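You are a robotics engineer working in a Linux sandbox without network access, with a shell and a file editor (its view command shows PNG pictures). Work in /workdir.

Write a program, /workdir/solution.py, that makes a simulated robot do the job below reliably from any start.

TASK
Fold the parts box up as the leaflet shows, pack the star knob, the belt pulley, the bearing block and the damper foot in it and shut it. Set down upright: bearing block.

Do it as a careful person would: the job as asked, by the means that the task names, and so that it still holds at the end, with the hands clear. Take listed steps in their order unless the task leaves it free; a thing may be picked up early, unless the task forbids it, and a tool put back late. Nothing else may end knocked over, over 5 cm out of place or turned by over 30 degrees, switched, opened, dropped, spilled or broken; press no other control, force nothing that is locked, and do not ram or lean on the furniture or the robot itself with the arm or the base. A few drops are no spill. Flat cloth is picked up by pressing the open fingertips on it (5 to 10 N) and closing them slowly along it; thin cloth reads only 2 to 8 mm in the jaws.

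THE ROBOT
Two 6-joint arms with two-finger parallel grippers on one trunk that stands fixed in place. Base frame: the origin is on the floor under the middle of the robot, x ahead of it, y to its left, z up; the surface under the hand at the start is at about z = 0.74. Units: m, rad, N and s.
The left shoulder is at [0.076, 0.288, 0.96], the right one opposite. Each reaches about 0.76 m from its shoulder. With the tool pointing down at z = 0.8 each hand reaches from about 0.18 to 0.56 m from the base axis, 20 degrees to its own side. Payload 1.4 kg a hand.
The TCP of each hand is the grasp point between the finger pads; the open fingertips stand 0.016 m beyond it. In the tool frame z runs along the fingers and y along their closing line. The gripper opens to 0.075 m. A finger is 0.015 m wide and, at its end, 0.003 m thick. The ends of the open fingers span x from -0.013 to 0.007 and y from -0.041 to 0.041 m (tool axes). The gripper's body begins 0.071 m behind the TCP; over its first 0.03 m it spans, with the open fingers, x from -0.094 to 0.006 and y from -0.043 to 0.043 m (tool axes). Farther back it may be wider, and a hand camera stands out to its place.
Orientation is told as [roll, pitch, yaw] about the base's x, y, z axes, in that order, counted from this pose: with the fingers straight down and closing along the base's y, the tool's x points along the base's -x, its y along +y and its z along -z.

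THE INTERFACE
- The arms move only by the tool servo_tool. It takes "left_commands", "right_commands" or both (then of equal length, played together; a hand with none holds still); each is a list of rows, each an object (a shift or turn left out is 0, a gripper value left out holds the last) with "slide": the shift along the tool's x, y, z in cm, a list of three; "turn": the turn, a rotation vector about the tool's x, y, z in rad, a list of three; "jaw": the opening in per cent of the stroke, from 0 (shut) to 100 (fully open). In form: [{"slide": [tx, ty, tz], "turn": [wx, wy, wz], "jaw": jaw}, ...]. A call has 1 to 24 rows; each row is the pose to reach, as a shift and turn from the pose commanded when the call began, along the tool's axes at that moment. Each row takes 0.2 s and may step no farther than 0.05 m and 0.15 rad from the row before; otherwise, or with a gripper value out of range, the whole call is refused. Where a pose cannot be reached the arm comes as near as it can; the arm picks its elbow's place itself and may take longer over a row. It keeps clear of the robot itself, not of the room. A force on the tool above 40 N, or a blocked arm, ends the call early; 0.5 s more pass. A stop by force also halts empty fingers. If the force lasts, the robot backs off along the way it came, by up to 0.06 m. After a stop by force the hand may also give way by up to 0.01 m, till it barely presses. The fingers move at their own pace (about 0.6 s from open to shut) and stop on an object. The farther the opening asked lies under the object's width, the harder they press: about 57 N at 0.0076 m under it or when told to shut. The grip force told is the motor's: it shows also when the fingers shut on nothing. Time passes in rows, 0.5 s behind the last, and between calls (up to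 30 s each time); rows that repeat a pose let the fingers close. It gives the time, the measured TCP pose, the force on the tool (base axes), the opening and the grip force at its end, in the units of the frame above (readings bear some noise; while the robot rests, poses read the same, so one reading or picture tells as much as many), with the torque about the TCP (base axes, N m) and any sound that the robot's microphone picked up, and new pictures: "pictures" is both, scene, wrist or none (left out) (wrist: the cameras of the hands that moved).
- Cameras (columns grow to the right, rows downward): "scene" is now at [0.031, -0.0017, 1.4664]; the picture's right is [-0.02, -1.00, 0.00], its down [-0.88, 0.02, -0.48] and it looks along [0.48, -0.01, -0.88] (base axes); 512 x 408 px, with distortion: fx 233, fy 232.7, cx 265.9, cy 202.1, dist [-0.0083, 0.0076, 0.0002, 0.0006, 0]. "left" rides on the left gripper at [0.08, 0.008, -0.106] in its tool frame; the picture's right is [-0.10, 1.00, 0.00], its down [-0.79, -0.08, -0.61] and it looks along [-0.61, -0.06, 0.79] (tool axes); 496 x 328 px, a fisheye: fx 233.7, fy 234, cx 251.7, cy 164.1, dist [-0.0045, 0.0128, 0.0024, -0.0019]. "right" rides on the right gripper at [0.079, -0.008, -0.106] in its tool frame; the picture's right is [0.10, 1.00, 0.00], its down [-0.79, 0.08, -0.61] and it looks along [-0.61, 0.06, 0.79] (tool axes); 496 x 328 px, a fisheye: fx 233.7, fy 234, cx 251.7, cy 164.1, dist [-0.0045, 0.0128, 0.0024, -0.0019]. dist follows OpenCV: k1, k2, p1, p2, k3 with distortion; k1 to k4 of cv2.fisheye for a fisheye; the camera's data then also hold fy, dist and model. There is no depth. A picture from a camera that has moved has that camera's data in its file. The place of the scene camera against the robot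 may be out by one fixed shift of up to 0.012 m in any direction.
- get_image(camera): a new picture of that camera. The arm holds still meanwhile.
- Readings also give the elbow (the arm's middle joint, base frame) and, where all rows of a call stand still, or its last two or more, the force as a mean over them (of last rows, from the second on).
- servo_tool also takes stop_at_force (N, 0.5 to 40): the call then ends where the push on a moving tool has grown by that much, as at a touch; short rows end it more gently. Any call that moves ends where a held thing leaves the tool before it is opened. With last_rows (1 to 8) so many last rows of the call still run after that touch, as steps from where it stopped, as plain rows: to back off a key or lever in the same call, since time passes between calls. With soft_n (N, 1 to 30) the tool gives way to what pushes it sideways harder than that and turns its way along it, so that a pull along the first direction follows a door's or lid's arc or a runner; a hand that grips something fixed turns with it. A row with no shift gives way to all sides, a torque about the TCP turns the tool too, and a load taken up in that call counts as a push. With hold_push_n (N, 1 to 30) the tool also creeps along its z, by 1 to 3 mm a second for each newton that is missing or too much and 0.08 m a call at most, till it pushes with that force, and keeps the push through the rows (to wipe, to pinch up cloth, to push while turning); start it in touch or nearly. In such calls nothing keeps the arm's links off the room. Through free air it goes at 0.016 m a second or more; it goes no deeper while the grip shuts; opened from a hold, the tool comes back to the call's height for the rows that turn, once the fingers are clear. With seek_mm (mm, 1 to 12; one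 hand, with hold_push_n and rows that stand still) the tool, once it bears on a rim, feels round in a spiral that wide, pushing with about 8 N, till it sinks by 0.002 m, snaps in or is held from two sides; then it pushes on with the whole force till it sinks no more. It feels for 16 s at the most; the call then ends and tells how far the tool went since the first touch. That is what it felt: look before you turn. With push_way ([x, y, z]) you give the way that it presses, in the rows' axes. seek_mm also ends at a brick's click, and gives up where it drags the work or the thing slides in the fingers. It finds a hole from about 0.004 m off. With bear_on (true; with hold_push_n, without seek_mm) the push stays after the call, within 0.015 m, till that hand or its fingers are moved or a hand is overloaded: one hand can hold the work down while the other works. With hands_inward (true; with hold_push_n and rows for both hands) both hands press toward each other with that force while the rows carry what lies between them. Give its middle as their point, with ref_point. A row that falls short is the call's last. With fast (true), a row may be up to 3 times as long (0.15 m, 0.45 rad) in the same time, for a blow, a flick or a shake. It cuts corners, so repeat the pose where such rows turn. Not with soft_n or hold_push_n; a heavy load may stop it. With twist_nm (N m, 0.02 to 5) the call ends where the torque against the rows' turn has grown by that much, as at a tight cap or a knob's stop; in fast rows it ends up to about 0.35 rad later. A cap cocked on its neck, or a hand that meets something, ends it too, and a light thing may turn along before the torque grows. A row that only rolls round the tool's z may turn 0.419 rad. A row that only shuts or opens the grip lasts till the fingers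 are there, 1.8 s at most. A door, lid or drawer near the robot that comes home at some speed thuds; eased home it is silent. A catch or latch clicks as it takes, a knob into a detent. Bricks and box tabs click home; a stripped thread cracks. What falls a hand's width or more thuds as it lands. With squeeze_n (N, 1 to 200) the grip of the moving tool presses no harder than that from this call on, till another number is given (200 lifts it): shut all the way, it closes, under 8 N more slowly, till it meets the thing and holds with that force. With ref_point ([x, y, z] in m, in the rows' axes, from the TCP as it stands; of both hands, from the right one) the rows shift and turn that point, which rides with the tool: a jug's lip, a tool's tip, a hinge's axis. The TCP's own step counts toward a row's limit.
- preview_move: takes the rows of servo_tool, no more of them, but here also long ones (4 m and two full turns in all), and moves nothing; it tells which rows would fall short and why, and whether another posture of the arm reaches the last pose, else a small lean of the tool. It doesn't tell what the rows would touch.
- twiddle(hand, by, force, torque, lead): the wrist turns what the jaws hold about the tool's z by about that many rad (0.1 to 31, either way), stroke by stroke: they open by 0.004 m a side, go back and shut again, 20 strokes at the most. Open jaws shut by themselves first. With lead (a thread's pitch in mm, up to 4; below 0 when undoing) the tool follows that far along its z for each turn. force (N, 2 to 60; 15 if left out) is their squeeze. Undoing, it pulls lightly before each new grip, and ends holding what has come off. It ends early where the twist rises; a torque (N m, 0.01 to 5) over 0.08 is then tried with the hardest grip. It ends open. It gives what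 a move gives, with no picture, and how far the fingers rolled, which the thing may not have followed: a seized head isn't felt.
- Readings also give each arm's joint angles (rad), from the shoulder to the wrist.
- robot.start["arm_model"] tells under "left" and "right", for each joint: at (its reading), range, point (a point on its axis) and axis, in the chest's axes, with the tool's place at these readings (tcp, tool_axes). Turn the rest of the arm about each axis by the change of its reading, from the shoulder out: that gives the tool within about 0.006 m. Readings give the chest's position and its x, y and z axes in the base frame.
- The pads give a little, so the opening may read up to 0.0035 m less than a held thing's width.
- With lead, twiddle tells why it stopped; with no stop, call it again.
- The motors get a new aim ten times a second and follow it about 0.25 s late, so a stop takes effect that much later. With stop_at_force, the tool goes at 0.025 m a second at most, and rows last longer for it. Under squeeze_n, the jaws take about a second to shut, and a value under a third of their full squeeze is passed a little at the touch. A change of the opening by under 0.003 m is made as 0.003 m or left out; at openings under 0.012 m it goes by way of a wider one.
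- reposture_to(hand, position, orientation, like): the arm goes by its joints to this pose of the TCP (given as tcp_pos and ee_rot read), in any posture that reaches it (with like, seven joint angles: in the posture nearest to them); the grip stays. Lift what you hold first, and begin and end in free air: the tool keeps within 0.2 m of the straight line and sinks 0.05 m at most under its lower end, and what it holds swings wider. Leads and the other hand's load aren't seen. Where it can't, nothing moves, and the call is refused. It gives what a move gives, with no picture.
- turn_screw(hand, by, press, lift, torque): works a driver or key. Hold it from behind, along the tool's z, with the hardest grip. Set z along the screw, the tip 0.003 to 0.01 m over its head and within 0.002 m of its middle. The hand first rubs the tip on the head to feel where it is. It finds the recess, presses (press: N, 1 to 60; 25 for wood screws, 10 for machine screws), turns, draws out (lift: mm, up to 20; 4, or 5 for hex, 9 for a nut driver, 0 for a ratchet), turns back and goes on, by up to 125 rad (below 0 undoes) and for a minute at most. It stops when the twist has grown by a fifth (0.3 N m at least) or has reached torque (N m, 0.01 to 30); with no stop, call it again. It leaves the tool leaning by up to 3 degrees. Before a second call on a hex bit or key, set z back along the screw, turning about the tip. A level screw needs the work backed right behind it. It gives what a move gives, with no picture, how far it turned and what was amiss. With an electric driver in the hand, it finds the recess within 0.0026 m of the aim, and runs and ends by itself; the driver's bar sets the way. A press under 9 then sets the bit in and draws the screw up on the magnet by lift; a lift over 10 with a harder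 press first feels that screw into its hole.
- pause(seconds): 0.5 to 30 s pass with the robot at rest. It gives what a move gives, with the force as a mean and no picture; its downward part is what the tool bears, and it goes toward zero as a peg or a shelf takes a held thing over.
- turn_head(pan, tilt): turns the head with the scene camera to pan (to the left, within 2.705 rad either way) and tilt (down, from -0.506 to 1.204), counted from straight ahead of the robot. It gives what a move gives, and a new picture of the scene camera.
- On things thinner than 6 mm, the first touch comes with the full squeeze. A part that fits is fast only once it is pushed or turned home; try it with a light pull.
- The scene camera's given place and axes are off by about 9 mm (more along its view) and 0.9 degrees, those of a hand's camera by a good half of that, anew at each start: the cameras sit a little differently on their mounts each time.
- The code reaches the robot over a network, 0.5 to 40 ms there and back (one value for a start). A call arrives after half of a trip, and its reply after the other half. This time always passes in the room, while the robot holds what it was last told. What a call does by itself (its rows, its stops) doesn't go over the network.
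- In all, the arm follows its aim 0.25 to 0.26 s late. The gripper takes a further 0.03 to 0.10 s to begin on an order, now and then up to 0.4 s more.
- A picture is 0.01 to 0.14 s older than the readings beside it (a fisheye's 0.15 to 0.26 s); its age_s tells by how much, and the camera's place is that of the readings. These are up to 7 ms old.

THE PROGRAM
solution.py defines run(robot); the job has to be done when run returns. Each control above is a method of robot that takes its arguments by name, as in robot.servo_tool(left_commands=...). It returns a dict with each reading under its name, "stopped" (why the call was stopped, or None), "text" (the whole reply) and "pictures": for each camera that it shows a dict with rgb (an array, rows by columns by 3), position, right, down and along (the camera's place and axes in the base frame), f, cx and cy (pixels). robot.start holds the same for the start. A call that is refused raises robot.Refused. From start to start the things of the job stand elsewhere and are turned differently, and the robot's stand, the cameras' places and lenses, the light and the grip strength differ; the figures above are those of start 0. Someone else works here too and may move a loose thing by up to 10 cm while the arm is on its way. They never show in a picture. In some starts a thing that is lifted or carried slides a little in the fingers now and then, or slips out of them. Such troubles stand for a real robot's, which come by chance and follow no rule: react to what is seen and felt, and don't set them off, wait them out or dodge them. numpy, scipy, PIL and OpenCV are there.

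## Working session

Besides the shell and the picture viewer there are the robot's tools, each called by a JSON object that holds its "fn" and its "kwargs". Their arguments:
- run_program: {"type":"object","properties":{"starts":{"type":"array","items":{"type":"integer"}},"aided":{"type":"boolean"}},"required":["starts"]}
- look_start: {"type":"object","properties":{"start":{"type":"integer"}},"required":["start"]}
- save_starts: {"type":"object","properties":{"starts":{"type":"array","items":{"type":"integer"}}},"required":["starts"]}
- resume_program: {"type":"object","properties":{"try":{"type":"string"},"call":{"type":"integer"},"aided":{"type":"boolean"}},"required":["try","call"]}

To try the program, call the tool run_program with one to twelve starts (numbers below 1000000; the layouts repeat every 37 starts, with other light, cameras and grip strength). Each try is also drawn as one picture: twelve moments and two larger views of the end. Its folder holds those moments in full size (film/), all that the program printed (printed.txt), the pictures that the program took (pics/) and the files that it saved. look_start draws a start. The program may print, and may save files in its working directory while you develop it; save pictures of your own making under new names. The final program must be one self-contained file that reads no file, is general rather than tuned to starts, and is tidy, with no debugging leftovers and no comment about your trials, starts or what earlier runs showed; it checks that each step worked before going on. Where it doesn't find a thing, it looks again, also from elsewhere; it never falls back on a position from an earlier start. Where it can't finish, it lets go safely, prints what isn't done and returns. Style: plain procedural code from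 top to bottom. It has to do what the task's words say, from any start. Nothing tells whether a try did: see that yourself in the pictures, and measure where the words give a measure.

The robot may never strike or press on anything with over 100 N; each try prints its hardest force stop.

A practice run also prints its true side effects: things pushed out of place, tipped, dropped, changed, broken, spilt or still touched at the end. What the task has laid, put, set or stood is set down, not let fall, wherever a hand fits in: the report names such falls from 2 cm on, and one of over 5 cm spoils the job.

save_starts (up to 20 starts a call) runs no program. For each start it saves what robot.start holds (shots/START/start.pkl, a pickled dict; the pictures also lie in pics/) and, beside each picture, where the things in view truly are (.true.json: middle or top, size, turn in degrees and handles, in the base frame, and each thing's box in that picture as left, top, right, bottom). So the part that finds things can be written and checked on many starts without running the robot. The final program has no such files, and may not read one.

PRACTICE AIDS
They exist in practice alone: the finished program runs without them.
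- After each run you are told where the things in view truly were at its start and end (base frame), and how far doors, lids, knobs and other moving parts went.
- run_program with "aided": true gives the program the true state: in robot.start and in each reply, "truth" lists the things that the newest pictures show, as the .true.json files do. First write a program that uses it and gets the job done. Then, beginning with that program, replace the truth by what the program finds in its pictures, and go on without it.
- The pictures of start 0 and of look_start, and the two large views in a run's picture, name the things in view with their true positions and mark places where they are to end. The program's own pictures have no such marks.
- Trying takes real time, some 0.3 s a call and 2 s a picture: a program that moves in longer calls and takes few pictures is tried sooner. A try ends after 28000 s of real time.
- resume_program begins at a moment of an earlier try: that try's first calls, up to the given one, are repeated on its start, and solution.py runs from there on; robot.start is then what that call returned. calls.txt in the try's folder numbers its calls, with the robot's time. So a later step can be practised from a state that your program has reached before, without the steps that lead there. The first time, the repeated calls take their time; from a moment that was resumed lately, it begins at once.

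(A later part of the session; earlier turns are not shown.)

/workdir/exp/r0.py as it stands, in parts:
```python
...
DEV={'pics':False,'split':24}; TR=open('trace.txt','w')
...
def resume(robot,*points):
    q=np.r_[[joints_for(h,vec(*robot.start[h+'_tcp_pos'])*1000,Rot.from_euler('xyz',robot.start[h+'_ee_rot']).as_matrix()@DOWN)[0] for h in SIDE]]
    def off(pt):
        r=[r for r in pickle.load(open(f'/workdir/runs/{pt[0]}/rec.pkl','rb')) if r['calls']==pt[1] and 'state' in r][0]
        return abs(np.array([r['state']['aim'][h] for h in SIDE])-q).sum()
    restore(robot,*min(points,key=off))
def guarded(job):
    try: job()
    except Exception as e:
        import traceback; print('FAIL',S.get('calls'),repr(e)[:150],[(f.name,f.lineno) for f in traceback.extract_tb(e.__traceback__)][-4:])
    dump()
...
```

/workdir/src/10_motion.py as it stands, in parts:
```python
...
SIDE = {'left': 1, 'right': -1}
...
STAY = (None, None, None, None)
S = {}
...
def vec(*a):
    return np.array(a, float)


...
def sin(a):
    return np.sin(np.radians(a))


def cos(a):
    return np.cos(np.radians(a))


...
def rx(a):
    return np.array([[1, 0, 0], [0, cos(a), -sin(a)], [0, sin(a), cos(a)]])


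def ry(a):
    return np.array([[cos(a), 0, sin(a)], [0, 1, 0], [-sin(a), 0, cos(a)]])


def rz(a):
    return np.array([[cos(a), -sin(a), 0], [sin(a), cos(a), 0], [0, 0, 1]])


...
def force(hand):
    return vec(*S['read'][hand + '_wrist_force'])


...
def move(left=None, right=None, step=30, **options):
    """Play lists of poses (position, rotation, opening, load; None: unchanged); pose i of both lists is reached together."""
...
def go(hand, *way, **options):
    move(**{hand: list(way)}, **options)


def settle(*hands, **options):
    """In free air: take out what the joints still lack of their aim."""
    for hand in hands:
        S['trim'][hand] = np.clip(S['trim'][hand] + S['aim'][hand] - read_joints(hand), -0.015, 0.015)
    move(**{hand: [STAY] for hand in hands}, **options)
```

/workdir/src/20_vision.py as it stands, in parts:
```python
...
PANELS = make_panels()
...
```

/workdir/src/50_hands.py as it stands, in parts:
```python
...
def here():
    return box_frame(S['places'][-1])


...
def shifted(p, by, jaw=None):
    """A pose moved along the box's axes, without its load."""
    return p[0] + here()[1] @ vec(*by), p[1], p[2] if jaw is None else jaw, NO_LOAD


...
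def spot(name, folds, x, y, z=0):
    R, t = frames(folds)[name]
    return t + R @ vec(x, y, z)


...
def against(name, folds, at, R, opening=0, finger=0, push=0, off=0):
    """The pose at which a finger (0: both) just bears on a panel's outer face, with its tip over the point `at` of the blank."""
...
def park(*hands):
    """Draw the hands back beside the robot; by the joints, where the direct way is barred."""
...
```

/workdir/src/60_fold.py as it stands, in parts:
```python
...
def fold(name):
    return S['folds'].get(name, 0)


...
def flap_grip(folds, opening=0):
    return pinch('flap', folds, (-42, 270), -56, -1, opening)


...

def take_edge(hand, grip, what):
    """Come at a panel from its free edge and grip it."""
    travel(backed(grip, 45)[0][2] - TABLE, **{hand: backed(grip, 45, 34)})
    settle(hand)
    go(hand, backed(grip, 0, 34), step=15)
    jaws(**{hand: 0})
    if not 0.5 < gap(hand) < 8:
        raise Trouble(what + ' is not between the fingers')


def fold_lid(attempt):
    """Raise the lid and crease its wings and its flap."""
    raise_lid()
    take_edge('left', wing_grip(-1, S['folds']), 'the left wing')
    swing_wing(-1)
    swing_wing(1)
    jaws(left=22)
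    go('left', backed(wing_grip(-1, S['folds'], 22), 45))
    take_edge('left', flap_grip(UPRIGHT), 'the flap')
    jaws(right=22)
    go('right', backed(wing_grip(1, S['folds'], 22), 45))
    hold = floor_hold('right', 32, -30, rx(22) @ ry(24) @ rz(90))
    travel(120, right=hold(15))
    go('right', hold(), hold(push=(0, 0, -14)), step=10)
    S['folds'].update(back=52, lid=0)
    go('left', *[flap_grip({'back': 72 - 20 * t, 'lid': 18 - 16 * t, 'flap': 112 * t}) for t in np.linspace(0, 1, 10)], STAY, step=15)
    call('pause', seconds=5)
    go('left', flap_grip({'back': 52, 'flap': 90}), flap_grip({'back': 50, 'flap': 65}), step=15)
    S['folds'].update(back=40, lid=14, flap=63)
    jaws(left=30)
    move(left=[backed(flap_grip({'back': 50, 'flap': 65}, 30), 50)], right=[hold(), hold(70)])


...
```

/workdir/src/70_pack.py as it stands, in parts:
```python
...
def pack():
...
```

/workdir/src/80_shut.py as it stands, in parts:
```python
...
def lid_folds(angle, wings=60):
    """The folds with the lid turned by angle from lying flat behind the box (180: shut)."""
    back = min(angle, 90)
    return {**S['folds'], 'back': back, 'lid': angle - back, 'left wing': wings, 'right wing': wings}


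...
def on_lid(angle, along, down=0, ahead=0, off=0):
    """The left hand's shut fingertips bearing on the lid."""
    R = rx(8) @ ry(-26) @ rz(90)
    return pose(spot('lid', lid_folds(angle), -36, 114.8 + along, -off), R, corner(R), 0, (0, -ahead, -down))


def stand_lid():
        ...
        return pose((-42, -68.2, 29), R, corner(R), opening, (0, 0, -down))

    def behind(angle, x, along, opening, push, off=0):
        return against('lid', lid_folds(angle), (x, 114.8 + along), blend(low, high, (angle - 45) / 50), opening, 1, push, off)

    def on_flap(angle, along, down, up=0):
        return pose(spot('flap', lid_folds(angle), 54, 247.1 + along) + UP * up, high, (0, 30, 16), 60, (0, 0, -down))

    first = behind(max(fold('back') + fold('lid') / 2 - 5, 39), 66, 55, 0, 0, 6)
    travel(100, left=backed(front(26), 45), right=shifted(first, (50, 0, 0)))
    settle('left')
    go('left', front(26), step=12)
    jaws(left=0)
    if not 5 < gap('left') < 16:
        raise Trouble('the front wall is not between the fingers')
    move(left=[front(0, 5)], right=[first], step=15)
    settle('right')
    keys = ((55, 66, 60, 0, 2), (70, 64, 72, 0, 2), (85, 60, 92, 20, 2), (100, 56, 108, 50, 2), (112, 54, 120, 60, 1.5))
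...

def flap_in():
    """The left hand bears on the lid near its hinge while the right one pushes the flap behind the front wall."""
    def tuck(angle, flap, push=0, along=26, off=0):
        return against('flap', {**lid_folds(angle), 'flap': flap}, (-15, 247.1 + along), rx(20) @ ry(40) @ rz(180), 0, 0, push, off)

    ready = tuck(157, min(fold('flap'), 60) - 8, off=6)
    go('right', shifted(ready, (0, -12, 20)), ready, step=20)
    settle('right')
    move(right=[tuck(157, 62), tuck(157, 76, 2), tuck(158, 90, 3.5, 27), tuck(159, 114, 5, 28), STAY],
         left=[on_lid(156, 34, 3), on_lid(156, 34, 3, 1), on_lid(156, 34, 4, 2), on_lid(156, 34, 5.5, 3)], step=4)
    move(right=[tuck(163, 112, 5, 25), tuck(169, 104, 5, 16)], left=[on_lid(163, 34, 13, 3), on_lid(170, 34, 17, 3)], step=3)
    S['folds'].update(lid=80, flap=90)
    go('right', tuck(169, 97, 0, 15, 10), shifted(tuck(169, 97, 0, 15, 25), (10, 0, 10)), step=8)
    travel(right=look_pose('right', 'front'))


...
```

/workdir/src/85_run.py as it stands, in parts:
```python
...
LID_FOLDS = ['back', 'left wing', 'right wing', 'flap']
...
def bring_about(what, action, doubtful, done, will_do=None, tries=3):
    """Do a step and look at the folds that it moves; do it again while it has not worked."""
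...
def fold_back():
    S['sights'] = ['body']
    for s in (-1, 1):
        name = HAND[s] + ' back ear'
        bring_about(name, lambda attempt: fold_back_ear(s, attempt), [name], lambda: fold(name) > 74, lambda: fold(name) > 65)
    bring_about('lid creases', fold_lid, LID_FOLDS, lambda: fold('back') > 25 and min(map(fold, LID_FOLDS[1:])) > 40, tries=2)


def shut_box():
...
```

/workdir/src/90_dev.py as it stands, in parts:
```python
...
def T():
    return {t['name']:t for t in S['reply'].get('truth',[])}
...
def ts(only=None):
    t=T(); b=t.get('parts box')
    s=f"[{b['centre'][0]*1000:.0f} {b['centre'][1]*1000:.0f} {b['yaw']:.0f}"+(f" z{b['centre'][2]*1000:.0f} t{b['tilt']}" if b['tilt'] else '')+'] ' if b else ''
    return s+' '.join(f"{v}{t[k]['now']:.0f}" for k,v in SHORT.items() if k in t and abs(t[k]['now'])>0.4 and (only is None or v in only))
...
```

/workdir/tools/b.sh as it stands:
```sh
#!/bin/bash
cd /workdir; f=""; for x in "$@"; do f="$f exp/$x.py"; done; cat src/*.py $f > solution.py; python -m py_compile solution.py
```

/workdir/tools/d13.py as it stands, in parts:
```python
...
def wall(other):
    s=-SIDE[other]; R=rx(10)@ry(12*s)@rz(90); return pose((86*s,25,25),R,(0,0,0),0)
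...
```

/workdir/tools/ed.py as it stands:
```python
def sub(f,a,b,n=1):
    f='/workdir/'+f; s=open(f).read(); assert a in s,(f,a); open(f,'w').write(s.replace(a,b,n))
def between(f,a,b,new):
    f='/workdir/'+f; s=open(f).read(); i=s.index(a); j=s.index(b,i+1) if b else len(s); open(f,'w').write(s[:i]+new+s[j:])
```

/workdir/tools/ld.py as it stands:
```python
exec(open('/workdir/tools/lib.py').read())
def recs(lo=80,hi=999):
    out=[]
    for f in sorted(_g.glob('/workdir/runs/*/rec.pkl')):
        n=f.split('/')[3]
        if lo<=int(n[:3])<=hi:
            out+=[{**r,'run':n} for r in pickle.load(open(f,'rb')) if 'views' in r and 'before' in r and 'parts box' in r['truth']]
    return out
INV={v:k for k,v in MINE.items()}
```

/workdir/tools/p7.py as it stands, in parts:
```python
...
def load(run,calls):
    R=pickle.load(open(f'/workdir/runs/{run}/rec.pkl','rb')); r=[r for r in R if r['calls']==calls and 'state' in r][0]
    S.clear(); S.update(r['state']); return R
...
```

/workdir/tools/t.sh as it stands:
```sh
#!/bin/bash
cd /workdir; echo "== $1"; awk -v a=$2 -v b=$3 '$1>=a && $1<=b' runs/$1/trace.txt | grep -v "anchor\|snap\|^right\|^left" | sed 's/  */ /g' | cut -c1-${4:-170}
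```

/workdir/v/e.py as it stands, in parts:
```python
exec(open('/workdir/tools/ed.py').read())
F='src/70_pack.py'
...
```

```bash
cd /workdir; python - <<'E'
exec(open('/workdir/tools/ed.py').read())
sub('src/80_shut.py',"""    first = behind(max(fold('back') + fold('lid') / 2 - 5, 39), 66, 55, 0, 0, 6)
""","""    first = against('lid', {'back': fold('back') - 3, 'lid': fold('lid')}, (66, 170), low, 0, 1, 0, 6)
""")
sub('src/85_run.py',"lambda: fold('back') > 25 and min","lambda: fold('back') + fold('lid') > 28 and min")
sub('src/60_fold.py',"""    go('left', *[flap_grip({'back': 72 - 20 * t, 'lid': 18 - 16 * t, 'flap': 112 * t}) for t in np.linspace(0, 1, 10)], STAY, step=15)
""","""    go('left', *[swing_flap(t) for t in np.linspace(0, 1, 10)], STAY, step=15)
""")
sub('src/60_fold.py',"""def take_edge(""","""def swing_flap(t):
    \"\"\"The left hand's pose at the share t of the flap's swing; it keeps the lid taut, as the flap's crease would buckle it.\"\"\"
    back, B = 72 - 20 * t, here()[1]
    p, R, _, _ = flap_grip({'back': back, 'lid': 18 - 16 * t, 'flap': 112 * t})
    return p, R, 0, np.r_[B @ vec(0, cos(back), sin(back)) * 2.5 * t, B[:, 0] * 400 * t]


def take_edge(""")
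E
cat > exp/s6.py <<'E'
_c2=call
def call(name,**a):
    r=_c2(name,**a)
    if name=='pause': print('TQ',np.round(here()[1].T@vec(*r['left_wrist_torque'])*1000),np.round(here()[1].T@force('left')),ts(['BW','LID','FL']))
    return r
def run(robot):
    def job():
        resume(robot,('112_start96',196),('112_start86',189)); S['sights']=['body']; bring_about('lid creases', fold_lid, LID_FOLDS, lambda: fold('flap')>30,tries=1)
    guarded(job)
E
tools/b.sh r0 s6
```

```text
(no output)
```

{"fn": "resume_program", "kwargs": {"try": "112_start96", "call": 196, "aided": true}}

```text
start 96: the program ran to its end; ended at 621 s after 47 calls; force stops 0; side effects: none; picture: runs/113_start96/film.png
truly, at the start (base frame, m): parts box middle [0.263, 0.244, 0.741], turned -93.0 degrees; star knob middle [0.23, 0.017, 0.756], turned -92.0 degrees; parts box inside top [0.265, 0.244, 0.743], turned -93.0 degrees; belt pulley middle [0.228, -0.055, 0.755], turned -92.0 degrees; bearing block middle [0.328, 0.014, 0.758], turned -2.0 degrees; damper foot middle [0.326, -0.058, 0.756], turned -92.0 degrees; order tray middle [0.279, -0.021, 0.747], turned -92.0 degrees; parts box right side middle [0.257, 0.136, 0.741], turned to 0.0 degrees (shut 90.0, open 0.0); parts box right back ear middle [0.349, 0.13, 0.741], turned to 0.0 degrees (shut 90.0, open 0.0); parts box back wall middle [0.356, 0.238, 0.741], turned to -0.0 degrees (shut 90.0, open 0.0); parts box right front ear middle [0.161, 0.142, 0.741], turned to -0.0 degrees (shut 90.0, open 0.0); parts box left back ear middle [0.362, 0.346, 0.741], turned to 0.0 degrees (shut 90.0, open 0.0); parts box lid middle [0.444, 0.233, 0.741], turned to -0.0 degrees (shut 90.0, open 0.0); parts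 box left side middle [0.27, 0.352, 0.741], turned to 0.0 degrees (shut 90.0, open 0.0); blue t-shirt middle [0.338, -0.299, 0.777], its own corners (two of the hem, then the upper outer ends) [[0.314, -0.328, 0.745], [0.325, -0.269, 0.745], [0.308, -0.21, 0.745], [0.384, -0.345, 0.745]], the middle of its top edge [0.352, -0.272, 0.804], 19% lying open; parts box front wall middle [0.17, 0.249, 0.741], turned to -0.0 degrees (shut 90.0, open 0.0)
truly, at the end (base frame, m): parts box middle [0.366, 0.181, 0.741], turned -74.0 degrees; star knob middle [0.23, 0.017, 0.756], turned -92.0 degrees; parts box inside top [0.368, 0.181, 0.743], turned -74.0 degrees; belt pulley middle [0.228, -0.055, 0.755], turned -92.0 degrees; bearing block middle [0.328, 0.014, 0.758], turned -2.0 degrees; damper foot middle [0.326, -0.058, 0.756], turned -92.0 degrees; parts box right side middle [0.389, 0.097, 0.763], turned to 89.4 degrees (shut 90.0, open 0.0); parts box wall top middle [0.3, 0.162, 0.784], turned to 90.8 degrees (shut 90.0, open 0.0); parts box left side middle [0.343, 0.263, 0.763], turned to 91.7 degrees (shut 90.0, open 0.0); parts box inner wall middle [0.304, 0.163, 0.763], turned to 88.2 degrees (shut 90.0, open 0.0); parts box front wall middle [0.297, 0.161, 0.763], turned to 89.3 degrees (shut 90.0, open 0.0); parts box left lid wing middle [0.47, 0.303, 0.831], turned to 60.3 degrees (shut 90.0, open 0.0); parts box left back ear middle [0.416, 0.258, 0.762], turned to 89.0 degrees (shut 90.0, open 0.0); parts box right back ear middle [0.451, 0.139, 0.763], turned to 84.8 degrees (shut 90.0, open 0.0); parts box right lid wing middle [0.518, 0.13, 0.831], turned to 62.2 degrees (shut 90.0, open 0.0); order tray middle [0.279, -0.021, 0.747], turned -92.0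 degrees
truly, parts that move: parts box right side turns from 90 (shut) to 0 (open) degrees: 0 at the start, 0 to 145.8 on the way, 89.4 at the end; parts box right back ear turns from 90 (shut) to 0 (open) degrees: 0 at the start, -27.2 to 144.9 on the way, 84.8 at the end; parts box back wall turns from 90 (shut) to 0 (open) degrees: -0 at the start, -0.9 to 77.7 on the way, 33.5 at the end; parts box right front ear turns from 90 (shut) to 0 (open) degrees: -0 at the start, -27.2 to 147.6 on the way, 89.5 at the end; parts box left back ear turns from 90 (shut) to 0 (open) degrees: 0 at the start, -27.9 to 152.2 on the way, 89 at the end; parts box lid turns from 90 (shut) to 0 (open) degrees: -0 at the start, -0.1 to 52 on the way, 24 at the end; parts box left side turns from 90 (shut) to 0 (open) degrees: 0 at the start, 0 to 146.1 on the way, 91.7 at the end; parts box front wall turns from 90 (shut) to 0 (open) degrees: -0 at the start, -0 to 90.9 on the way, 89.3 at the end
TQ [-170. -659. -130.] [-3. -1.  2.] [374 170 -71 z746 t2] BW77 LID14
TQ [-229.  -66.   30.] [-1.  1. -0.] [367 174 -71 z743 t1] BW78 LID12
TQ [-630.  161.  230.] [ 2. -5.  3.] [366 179 -75] BW21 LID46 FL97
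243:BW35 LID22 LW60 RW62 FL55;
```

```bash
cd /workdir; sed -i "s/sin(back)) \* 2.5 \* t, B\[:, 0\] \* 400 \* t/sin(back)) * 4 * t, B[:, 0] * 650 * t/" src/60_fold.py; grep -n "650" src/60_fold.py
cat > exp/s6.py <<'E'
def run(robot):
    def job():
        resume(robot,('112_start96',196),('112_start86',189)); S['folds']['right back ear']=85; fold_back(); pack(); shut_box(); park(*SIDE)
    guarded(job)
E
tools/b.sh r0 s6; grep -n "packing\|see\|plan\|STOP" runs/112_start91/trace.txt | sed -n '14,40p' | cut -c1-200; tools/t.sh 112_start91 326 345 | cut -c1-200
```

```text
305:    return p, R, 0, np.r_[B @ vec(0, cos(back), sin(back)) * 4 * t, B[:, 0] * 650 * t]
318:309 see bearing block 0.95 [-2.2 -0.2] -1
322:312 see bearing block 0.96 [-2.1 -1.7] -1
325:314 plan bearing block [ 40.   1. 444.  12.  15.  12.] [('bearing block', 'right', 12)]
337:325 see bearing block 0.92 [0.5 2.1] 2
341:328 see belt pulley 0.92 [-3.3  0.1] 
345:331 see belt pulley 0.93 [-3.7 -0.4] 
348:333 plan belt pulley [41.  3. 90. 12. 15. 12.] [('belt pulley', 'right', 12)]
349:334 pack_part:5 R[284,-134,71] e0,0,1 F-1,0,-2 g31  box d1,-2,0  STOP stopped in row 4 (right hand): the held thing left the tool; the comma 
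356:340 see belt pulley 0.82 [-4.9 -1. ] 
360:343 see belt pulley 0.95 [-6.4  0.7] 
364:346 see belt pulley 0.96 [-6.7  2.4] 
367:348 plan belt pulley [ 38.   3. 300.   0.  15.   0.] [('belt pulley', 'right', 0)]
379:359 see belt pulley 0.86 [-2.3  1.5] 
== 112_start91
326 travel<peek:4 R[284,-136,81] e-1,2,0 F1,-1,0 g64 box d1,-2,0 
327 settle<hand_picture:2 R[284,-136,81] e-1,0,-1 F0,3,-0 g64 box d1,-2,0 
328 see belt pulley 0.92 [-3.3 0.1] 
329 take_part:18 R[284,-134,35] e-1,0,-1 F1,0,1 g64 box d1,-2,0 
330 settle<hand_picture:2 R[284,-134,35] e-1,-1,-1 F0,1,0 g64 box d1,-2,0 
331 see belt pulley 0.93 [-3.7 -0.4] 
332 take_part:23 R[284,-134,12] e0,-1,1 F0,0,2 g56 box d1,-2,0 
333 jaws<take_part:24 R[284,-134,12] e0,-1,-0 F0,0,1 g43 box d1,-2,0 
333 plan belt pulley [41. 3. 90. 12. 15. 12.] [('belt pulley', 'right', 12)]
334 pack_part:5 R[284,-134,71] e0,0,1 F-1,0,-2 g31 box d1,-2,0 STOP stopped in row 4 (right hand): the held thing left the tool; the comma 
335 jaws<let_go:6 L[-423,-53,204] e0,0,0 F1,-1,-1 g75 R[283,-134,72] e-1,0,0 F-1,1,-1 g31 box d1,-2,0 
336 let_go:9 R[293,-136,146] e0,-1,-1 F-1,1,-2 g31 box d1,-2,0 
339 travel<park:3 L[-421,-52,204] e1,0,-0 F-1,1,2 g75 R[495,-261,204] e0,-1,-0 F-2,-2,-0 g31 box d1,-2,0 
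340 survey_parts:14 box d1,-2,0 
340 see belt pulley 0.82 [-4.9 -1. ] 
341 travel<peek:4 R[283,-134,81] e0,0,-1 F0,-1,1 g64 box d1,-2,0 
342 settle<hand_picture:2 R[283,-134,81] e0,0,-1 F1,1,-0 g64 box d1,-2,0 
343 see belt pulley 0.95 [-6.4 0.7] 
344 take_part:18 R[281,-135,35] e0,0,-0 F0,0,1 g64 box d1,-2,0 
345 settle<hand_picture:2 R[281,-135,35] e0,0,-0 F1,-1,1 g64 box d1,-2,0 
```

{"fn": "resume_program", "kwargs": {"try": "112_start96", "call": 196, "aided": true}}

```text
start 96: the program ran to its end; ended at 947 s after 194 calls; force stops 0; side effects: none; picture: runs/114_start96/film.png
truly, at the start (base frame, m): parts box middle [0.263, 0.244, 0.741], turned -93.0 degrees; star knob middle [0.23, 0.017, 0.756], turned -92.0 degrees; parts box inside top [0.265, 0.244, 0.743], turned -93.0 degrees; belt pulley middle [0.228, -0.055, 0.755], turned -92.0 degrees; bearing block middle [0.328, 0.014, 0.758], turned -2.0 degrees; damper foot middle [0.326, -0.058, 0.756], turned -92.0 degrees; order tray middle [0.279, -0.021, 0.747], turned -92.0 degrees; parts box right side middle [0.257, 0.136, 0.741], turned to 0.0 degrees (shut 90.0, open 0.0); parts box right back ear middle [0.349, 0.13, 0.741], turned to 0.0 degrees (shut 90.0, open 0.0); parts box back wall middle [0.356, 0.238, 0.741], turned to -0.0 degrees (shut 90.0, open 0.0); parts box right front ear middle [0.161, 0.142, 0.741], turned to -0.0 degrees (shut 90.0, open 0.0); parts box left back ear middle [0.362, 0.346, 0.741], turned to 0.0 degrees (shut 90.0, open 0.0); parts box lid middle [0.444, 0.233, 0.741], turned to -0.0 degrees (shut 90.0, open 0.0); parts box left side middle [0.27, 0.352, 0.741], turned to 0.0 degrees (shut 90.0, open 0.0); blue t-shirt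 middle [0.338, -0.299, 0.777], its own corners (two of the hem, then the upper outer ends) [[0.314, -0.328, 0.745], [0.325, -0.269, 0.745], [0.308, -0.21, 0.745], [0.384, -0.345, 0.745]], the middle of its top edge [0.352, -0.272, 0.804], 19% lying open; parts box front wall middle [0.17, 0.249, 0.741], turned to -0.0 degrees (shut 90.0, open 0.0)
truly, at the end (base frame, m): parts box middle [0.402, 0.162, 0.741], turned -87.0 degrees; parts box lid flap middle [0.325, 0.158, 0.786], turned to 12.7 degrees (shut 90.0, open 0.0); parts box wall top middle [0.334, 0.159, 0.785], turned to 89.6 degrees (shut 90.0, open 0.0); parts box front wall middle [0.331, 0.159, 0.763], turned to 89.3 degrees (shut 90.0, open 0.0); parts box left lid wing middle [0.401, 0.244, 0.771], turned to 87.5 degrees (shut 90.0, open 0.0); parts box right lid wing middle [0.408, 0.079, 0.771], turned to 87.3 degrees (shut 90.0, open 0.0); parts box left side middle [0.399, 0.248, 0.763], turned to 90.0 degrees (shut 90.0, open 0.0); parts box lid middle [0.408, 0.162, 0.787], turned to 88.7 degrees (shut 90.0, open 0.0); parts box right side middle [0.406, 0.075, 0.763], turned to 89.3 degrees (shut 90.0, open 0.0); order tray middle [0.279, -0.021, 0.747], turned -92.0 degrees; shirt basket middle [0.33, -0.29, 0.77], turned -90.0 degrees; blue t-shirt middle [0.338, -0.299, 0.777], its own corners (two of the hem, then the upper outer ends) [[0.314, -0.328, 0.745], [0.325, -0.269, 0.745], [0.308, -0.21, 0.745], [0.384, -0.345, 0.745]], the middle of its top edge [0.352, -0.272, 0.804], 19% lying open; folded blue t-shirt middle [0.305, 0.645, 0.771], turned -89.0 degrees; folded blue t-shirt middle [0.315, 0.649, 0.75], turned -91.0 degrees; box leaflet middle [0.612, 0.55, 0.873], turned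 -98.0 degrees
truly, parts that move: parts box right side turns from 90 (shut) to 0 (open) degrees: 0 at the start, 0 to 89.4 on the way, 89.3 at the end; parts box right back ear turns from 90 (shut) to 0 (open) degrees: 0 at the start, 0 to 90.1 on the way, 89.5 at the end; parts box back wall turns from 90 (shut) to 0 (open) degrees: -0 at the start, -1 to 90.6 on the way, 89.1 at the end; parts box right front ear turns from 90 (shut) to 0 (open) degrees: -0 at the start, -0 to 89.5 on the way, 89.5 at the end; parts box left back ear turns from 90 (shut) to 0 (open) degrees: 0 at the start, 0 to 90.1 on the way, 89.5 at the end; parts box lid turns from 90 (shut) to 0 (open) degrees: -0 at the start, -0.1 to 89.2 on the way, 88.7 at the end; parts box left side turns from 90 (shut) to 0 (open) degrees: 0 at the start, 0 to 91.8 on the way, 90 at the end; parts box front wall turns from 90 (shut) to 0 (open) degrees: -0 at the start, -0 to 89.5 on the way, 89.3 at the end
243:BW39 LID18 LW61 RW62 FL56 d[10  4 -2]; 265:bel l-20 [-1  0] ; 287:sta l-20 [0 1] ; 309:dam l36 [ 0 -7] ; 331:bea l12 [ 1 -1] ; 335:; 347:; 378:BW69 LID89(103) LW88 RW87(-2) FL13(56) d[-11  -2   1] E[-23  -1   0] s0.09; 384:BW89 RW87(99) FL13(65) d[-10  -2   2] E[-22  -2   1] s0.11; 390:BW64 FL13(38) d[-11  -2   1] E[-23  -2   0] s0.25; FAIL 390 Trouble('the box was not recognised') [('shut_box', 2086), ('bring_about', 2174), ('bring_about', 2040), ('look', 1091)]
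```

```bash
cd /workdir; tools/t.sh 114_start96 233 241 | cut -c1-170; tools/t.sh 114_start96 333 378 | cut -c1-190; ls runs/114_start96/film
```

```text
== 114_start96
233 travel<fold_lid:12 R[32,-24,17] e0,1,1 F0,-1,1 g0 box d0,-9,1 t2 
234 fold_lid:13 R[32,-24,5] e0,-2,-2 F3,-1,17 g0 BW75 box d-1,-8,1 t1 
235 fold_lid:15 L[-33,167,145] e6,-1,5 F0,-6,3 g2 RBE85 BW27 LID42 FL96 box d0,8,-3 
236 fold_lid:16 BW31 LID37 FL98 box d0,9,-3 
237 fold_lid:17 L[-33,180,145] e3,3,3 F1,-4,-0 g2 BW39 LID21 FL56 box d-2,9,-2 
238 jaws<fold_lid:19 L[-33,180,145] e1,1,1 F0,-4,-0 g30 LID19 box d-2,9,-2 
239 fold_lid:20 L[-61,163,182] e1,1,2 F1,3,-0 g30 R[32,-24,72] e0,2,-0 F0,1,-1 g0 box d-2,8,-2 
240 travel<views_from:4 L[-58,113,186] e1,0,0 F0,-4,-1 g74 R[88,72,147] e0,-1,-0 F1,-3,0 g75 box d-2,8,-2 
== 114_start96
334 travel<views_from:4 L[-75,-21,168] e1,1,0 F-1,3,0 g75 R[85,-41,158] e-1,1,1 F0,1,-1 g75 box d-1,-2,-0 
336 travel<straighten:4 R[370,-141,174] e0,0,2 F0,2,0 g75 box d0,-2,-0 
337 travel<take_wall:8 L[-86,1,59] e1,0,-1 F0,0,1 g26 box d0,-2,-0 
338 settle<take_wall:9 L[-86,1,59] e0,-1,-1 F0,2,-1 g26 box d0,-2,-0 
339 take_wall:10 L[-86,1,9] e0,-1,0 F0,0,2 g26 box d0,-2,-0 
340 jaws<take_wall:11 L[-86,1,9] e-1,-1,-0 F0,-1,2 g2 LS90 
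341 slide_box:3 L[-86,1,9] e0,0,0 F-1,-3,1 g2 
342 jaws<leave_wall:1 L[-86,1,9] e0,0,0 F0,-1,0 g26 
343 leave_wall:2 L[-86,1,64] e0,-1,0 F0,0,-1 g26 
344 travel<views_from:4 L[-65,99,179] e0,0,1 F1,-5,-2 g75 R[85,89,162] e-1,0,1 F2,-3,0 g75 
346 travel<views_from:4 L[-75,-21,168] e0,0,-0 F0,3,1 g75 R[75,-21,168] e-1,0,1 F1,0,-1 g75 
348 travel<stand_lid:15 L[-59,-68,71] e-1,-1,1 F-1,0,2 g26 R[116,172,47] e0,1,0 F0,0,1 g0 
349 settle<stand_lid:16 L[-59,-68,71] e1,-1,-1 F-1,-1,-0 g26 
350 stand_lid:17 L[-37,-68,32] e1,0,-0 F0,0,2 g26 
351 jaws<stand_lid:18 L[-37,-68,32] e1,0,-1 F-1,0,6 g9 BW37 
352 stand_lid:21 L[-37,-68,32] e1,0,-2 F-1,1,12 g9 R[66,172,47] e0,0,0 F3,-6,1 g0 
353 settle<stand_lid:22 R[66,172,47] e0,0,-1 F-1,2,-0 g0 
354 stand_lid:25 R[75,35,138] e0,-1,-1 F-1,5,0 g60 RBE89 LID32 
355 stand_lid:26 R[75,10,145] e2,-1,-4 F-2,3,2 g60 LID38 FL67 
356 jaws<stand_lid:27 L[-37,-68,32] e-1,-2,-3 F1,-2,1 g26 
357 stand_lid:28 L[-160,-75,80] e0,1,-1 F2,-2,-1 g0 BW78 
358 wings_in:8 L[-77,26,121] e0,2,-0 F0,4,1 g49 R[73,1,138] e3,-3,-4 F-1,2,2 g60 LID44 FL66 
359 settle<wings_in:9 L[-77,26,121] e0,1,-0 F0,0,0 g49 
360 wings_in:10 L[-68,13,112] e-1,-1,-2 F-4,1,3 g34 R[64,-8,135] e2,-1,-6 F3,-1,0 g58 BW84 LID47 FL56 LW95 RW98 box d2,1,1 
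361 wings_in:12 L[-69,-9,80] e1,-2,-1 F-3,0,4 g34 R[64,-36,96] e2,-1,-4 F5,-1,0 g58 LID62 RW100 box d1,3,1 
362 wings_in:13 L[-75,-10,76] e2,1,1 F0,2,0 g44 R[70,-39,85] e1,0,-2 F0,-1,-1 g59 LID64 LW88 RW87 box d0,3,1 
363 wings_in:14 L[-36,47,61] e1,-2,-0 F-2,0,6 g0 BW91 LID67 box d0,3,1 
364 wings_in:16 R[110,-89,115] e0,2,0 F-2,2,-1 g0 box d0,3,1 
365 flap_in:6 R[-15,-79,97] e1,1,-0 F1,0,1 g0 box d1,3,1 
366 settle<flap_in:7 R[-15,-79,97] e-2,1,1 F1,-1,0 g0 box d1,3,1 
367 flap_in:8 L[-36,47,61] e-1,-9,-6 F0,-1,1 g0 R[-15,-57,64] e-4,9,7 F3,-3,0 g0 LID81 box d1,12,2 
368 flap_in:10 L[-36,44,53] e-1,-8,-6 F-4,3,18 g0 R[-15,-63,54] e0,13,5 F2,-1,1 g0 LID86 FL26 box d1,12,2 
369 flap_in:12 R[-5,-90,67] e-1,0,0 F-2,1,-1 g0 FL24 box d1,12,1 
370 travel<flap_in:13 R[68,-86,151] e-1,0,2 F-1,0,-1 g75 FL22 box d1,12,1 
371 press_lid:1 L[-36,-22,59] e-2,-3,-4 F1,-1,3 g0 FL38 box d1,12,1 
372 press_lid:4 L[-36,-22,47] e-1,-3,1 F-4,0,16 g0 LID89 FL-1 box d1,12,1 
373 press_lid:5 FL-4 box d1,12,1 
374 press_lid:6 L[-36,-13,109] e1,-1,-0 F0,-1,-2 g0 FL13 box d1,12,1 
375 travel<views_from:4 L[-114,-33,97] e0,-1,0 F0,-3,1 g75 R[114,-33,97] e0,0,-0 F-1,1,1 g75 box d1,12,1 
377 travel<views_from:4 L[-68,-86,151] e0,1,1 F-1,3,-1 g75 R[68,-86,151] e-1,-1,-0 F3,-3,-0 g75 box d1,12,1 
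00_515s.png
01_542s.png
02_571s.png
03_602s.png
04_630s.png
05_632s.png
06_704s.png
07_743s.png
08_783s.png
09_826s.png
10_901s.png
11_947s.png
```

```bash
cd /workdir; tools/t.sh 112_start85 340 371 | cut -c1-190
```

```text
== 112_start85
341 travel<stand_lid:15 L[-59,-68,71] e0,-1,1 F-1,0,1 g28 R[116,173,36] e0,-2,-3 F1,-2,1 g0 box d-1,-3,-0 
342 settle<stand_lid:16 L[-59,-68,71] e0,-1,-1 F1,-3,0 g28 box d-1,-3,-0 
343 stand_lid:17 L[-37,-68,32] e0,0,-1 F-1,0,2 g28 box d-1,-3,-0 
344 jaws<stand_lid:18 L[-37,-68,32] e-1,-1,-1 F-1,-1,3 g9 box d-1,-2,-0 
345 stand_lid:21 L[-37,-68,32] e-1,-2,-2 F1,-2,3 g9 R[66,173,36] e0,1,-2 F2,-6,1 g0 box d-1,-2,-0 
346 settle<stand_lid:22 R[66,173,36] e1,0,-2 F0,0,-0 g0 box d-1,-2,-0 
347 stand_lid:25 R[75,35,138] e1,-3,-1 F-3,5,-0 g60 RBE90 LID25 box d-2,-1,0 
348 stand_lid:26 R[75,10,145] e3,-3,-3 F-3,3,2 g60 LBE89 LID31 FL69 box d-2,-1,0 
349 jaws<stand_lid:27 L[-37,-68,32] e-2,-4,-3 F1,-1,1 g26 box d-2,-1,0 
350 stand_lid:28 L[-160,-75,80] e0,0,-0 F0,-3,-0 g0 BW85 box d-2,-1,0 
351 wings_in:8 L[-77,26,121] e-1,0,-0 F0,3,-0 g49 R[73,1,138] e3,-5,-3 F0,3,3 g63 LID36 LW64 box d-3,0,1 
352 settle<wings_in:9 L[-77,26,121] e-1,0,-0 F0,-1,-2 g49 box d-3,0,1 
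353 wings_in:10 L[-68,13,112] e0,0,-1 F-3,1,3 g34 R[64,-8,135] e3,-3,-5 F2,1,-0 g57 BW91 LID38 FL60 LW98 RW96 box d1,3,2 
354 wings_in:12 L[-69,-9,80] e2,1,-1 F-3,-1,3 g34 R[64,-36,96] e3,-3,-3 F5,-2,-0 g57 LID61 box d1,2,2 
355 wings_in:13 L[-75,-10,76] e3,2,1 F-1,2,1 g42 R[70,-39,85] e3,-2,-2 F0,-1,1 g59 LID64 LW88 RW88 box d0,2,2 
356 wings_in:14 L[-36,47,61] e1,0,-1 F-2,3,7 g0 LID69 box d0,2,2 
357 wings_in:16 R[110,-89,115] e2,0,0 F0,0,-2 g18 box d0,2,2 
358 flap_in:6 R[-15,-79,95] e1,-1,-1 F3,-2,0 g0 box d0,2,2 
359 settle<flap_in:7 R[-15,-79,95] e-2,1,2 F3,-1,1 g0 box d0,2,2 
360 flap_in:8 L[-36,47,61] e1,-2,-4 F-1,3,3 g0 R[-15,-57,64] e0,3,2 F5,-4,2 g0 LID75 FL104 box d0,2,2 
361 flap_in:10 L[-36,44,53] e0,-3,-5 F-1,3,12 g0 R[-15,-63,54] e3,4,-0 F0,-3,2 g0 LID84 FL94 box d0,2,2 
362 flap_in:12 R[-5,-90,67] e0,1,-0 F-3,1,-1 g0 LID92 FL88 box d-2,-4,2 
363 travel<flap_in:13 R[68,-86,151] e1,0,2 F-3,3,0 g75 box d-2,-4,2 
364 press_lid:1 L[-36,-22,59] e-1,-2,-3 F0,1,0 g0 box d-2,-4,2 
365 press_lid:4 L[-36,-22,47] e-3,-4,-4 F0,-1,1 g0 box d-2,-4,2 
366 press_lid:5 box d-2,-4,2 
367 press_lid:6 L[-36,-13,109] e0,1,2 F0,1,-2 g0 box d-2,-4,2 
368 travel<views_from:4 L[-114,-33,97] e1,2,1 F-1,0,1 g75 R[114,-33,97] e2,0,-1 F-1,-2,1 g75 box d-2,-4,2 
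370 travel<views_from:4 L[-68,-86,151] e1,0,0 F0,2,0 g75 R[68,-86,151] e1,0,1 F3,-3,-2 g75 box d-2,-4,2 
```

```bash
cd /workdir; grep -n "'flap'\|'lid':\|wing'" src/20_vision.py | head; python - <<'E'
exec(open('/workdir/tools/ed.py').read())
sub('src/60_fold.py',"sin(back)) * 4 * t, B[:, 0] * 650 * t","sin(back)) * 3.5 * t, B[:, 0] * 650 * t")
E
cat > tools/q3.py <<'E'
exec(open('/workdir/tools/p7.py').read().split("if __name__")[0])
load('114_start96',347); c,B=here()
R=rx(20)@ry(40)@rz(180)
for a,f,al in ((157,48,26),(157,62,26),(157,76,26),(158,90,27),(159,114,28),(163,112,25),(169,104,16)):
    fo={**lid_folds(a),'flap':f}
    p=against('flap',fo,(-15,247.1+al),R,0,0,0,0)
    print(a,f,B.T@(p[0]+p[1][:,2]*16-c),spot('flap',fo,-15,max(y for x,y in PANELS['flap'][3])),spot('flap',fo,-15,247.1))
E
python tools/q3.py; sed -n 1,45p src/20_vision.py
```

```text
15:        'lid': ('back', (0, 114.8), (0, 1), [(81.7, 114.8), (81.7, 247.1), (-81.7, 247.1), (-81.7, 114.8)]),
16:        'flap': ('lid', (0, 247.1), (0, 1), [(77, 247.1), (65.5, 282), (-65.5, 282), (-77, 247.1)]),
22:        'wing': ('lid', (81.7, 180), (1, 0), [(81.7, 122), (94, 127), (106, 141), (116.5, 160), (116.5, 226), (81.7, 241)]),
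157 48 [-15.  -76.1  90.5] [-15.  -82.4  83. ] [-15.  -50.8  97.8]
157 62 [-15.  -74.2  84.7] [-15.  -78.2  75.6] [-15.  -51.1  97.6]
157 76 [-15.  -70.7  79.3] [-15.  -72.4  69.4] [-15.  -51.4  97.3]
158 90 [-15.  -66.8  71.5] [-15.  -65.5  62.5] [-15.  -52.5  94.8]
159 114 [-15.  -56.8  63.8] [-15.  -51.6  57.2] [-15.  -53.4  92. ]
163 112 [-15.  -59.9  57.9] [-15.  -53.4  48.5] [-15.  -56.4  83.3]
169 104 [-15.  -63.3  53.7] [-15.  -57.9  35. ] [-15.  -59.8  69.9]


# ---------------------------------------------------------------- the box
# Box frame: origin on the table under the middle of the floor, X to the box's right, Y toward the lid.

def make_panels():
    """name: (parent, point on the hinge, way the panel runs from it, outline starting and ending at the hinge)."""
    panels = {
        'floor': (None, (0, 0), (0, 1), [(-86.5, -71.6), (86.5, -71.6), (86.5, 71.6), (-86.5, 71.6)]),
        'front': ('floor', (0, -71.6), (0, -1), [(-86.8, -71.6), (-86.8, -114.7), (86.8, -114.7), (86.8, -71.6)]),
        'rim': ('front', (0, -114.7), (0, -1), [(-83, -114.7), (-83, -121.5), (83, -121.5), (83, -114.7)]),
        'inner': ('rim', (0, -121.5), (0, -1), [(-83, -121.5), (-82, -162), (-66, -162), (-64, -165), (-32, -165), (-30, -162),
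                                                (30, -162), (32, -165), (64, -165), (66, -162), (82, -162), (83, -121.5)]),
        'back': ('floor', (0, 71.6), (0, 1), [(86.5, 71.6), (86.5, 114.8), (-86.5, 114.8), (-86.5, 71.6)]),
        'lid': ('back', (0, 114.8), (0, 1), [(81.7, 114.8), (81.7, 247.1), (-81.7, 247.1), (-81.7, 114.8)]),
        'flap': ('lid', (0, 247.1), (0, 1), [(77, 247.1), (65.5, 282), (-65.5, 282), (-77, 247.1)]),
    }
    right = {
        'side': ('floor', (86.5, 0), (1, 0), [(86.5, -68.2), (129.5, -68.2), (129.5, 68.2), (86.5, 68.2)]),
        'front ear': ('side', (108, -68.2), (0, -1), [(90.3, -68.2), (90.3, -123.5), (118, -123.5), (127.5, -104), (127.5, -68.2)]),
        'back ear': ('side', (108, 68.2), (0, 1), [(127.5, 68.2), (127.5, 100), (118, 118), (90.3, 118), (90.3, 68.2)]),
        'wing': ('lid', (81.7, 180), (1, 0), [(81.7, 122), (94, 127), (106, 141), (116.5, 160), (116.5, 226), (81.7, 241)]),
    }
    for word, s in (('right ', 1), ('left ', -1)):
        for name, (parent, at, way, outline) in right.items():
            panels[word + name] = (word + parent if parent == 'side' else parent, (s * at[0], at[1]), (s * way[0], way[1]),
                                   [(s * x, y) for x, y in outline][::s])
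    return panels


PANELS = make_panels()
UP = vec(0, 0, 1)


def frames(folds):
    """Per panel the turn and shift that take points of the flat blank to their folded place."""
    out = {}
    for name, (parent, at, way, _) in PANELS.items():
        R, t = out.get(parent, (np.eye(3), np.zeros(3)))
        own, pivot = turn(np.cross(vec(*way, 0), UP) * np.radians(folds.get(name, 0))), vec(*at, 1.5)
        out[name] = R @ own, t + R @ (pivot - own @ pivot)
    return out


def make_marks():
```

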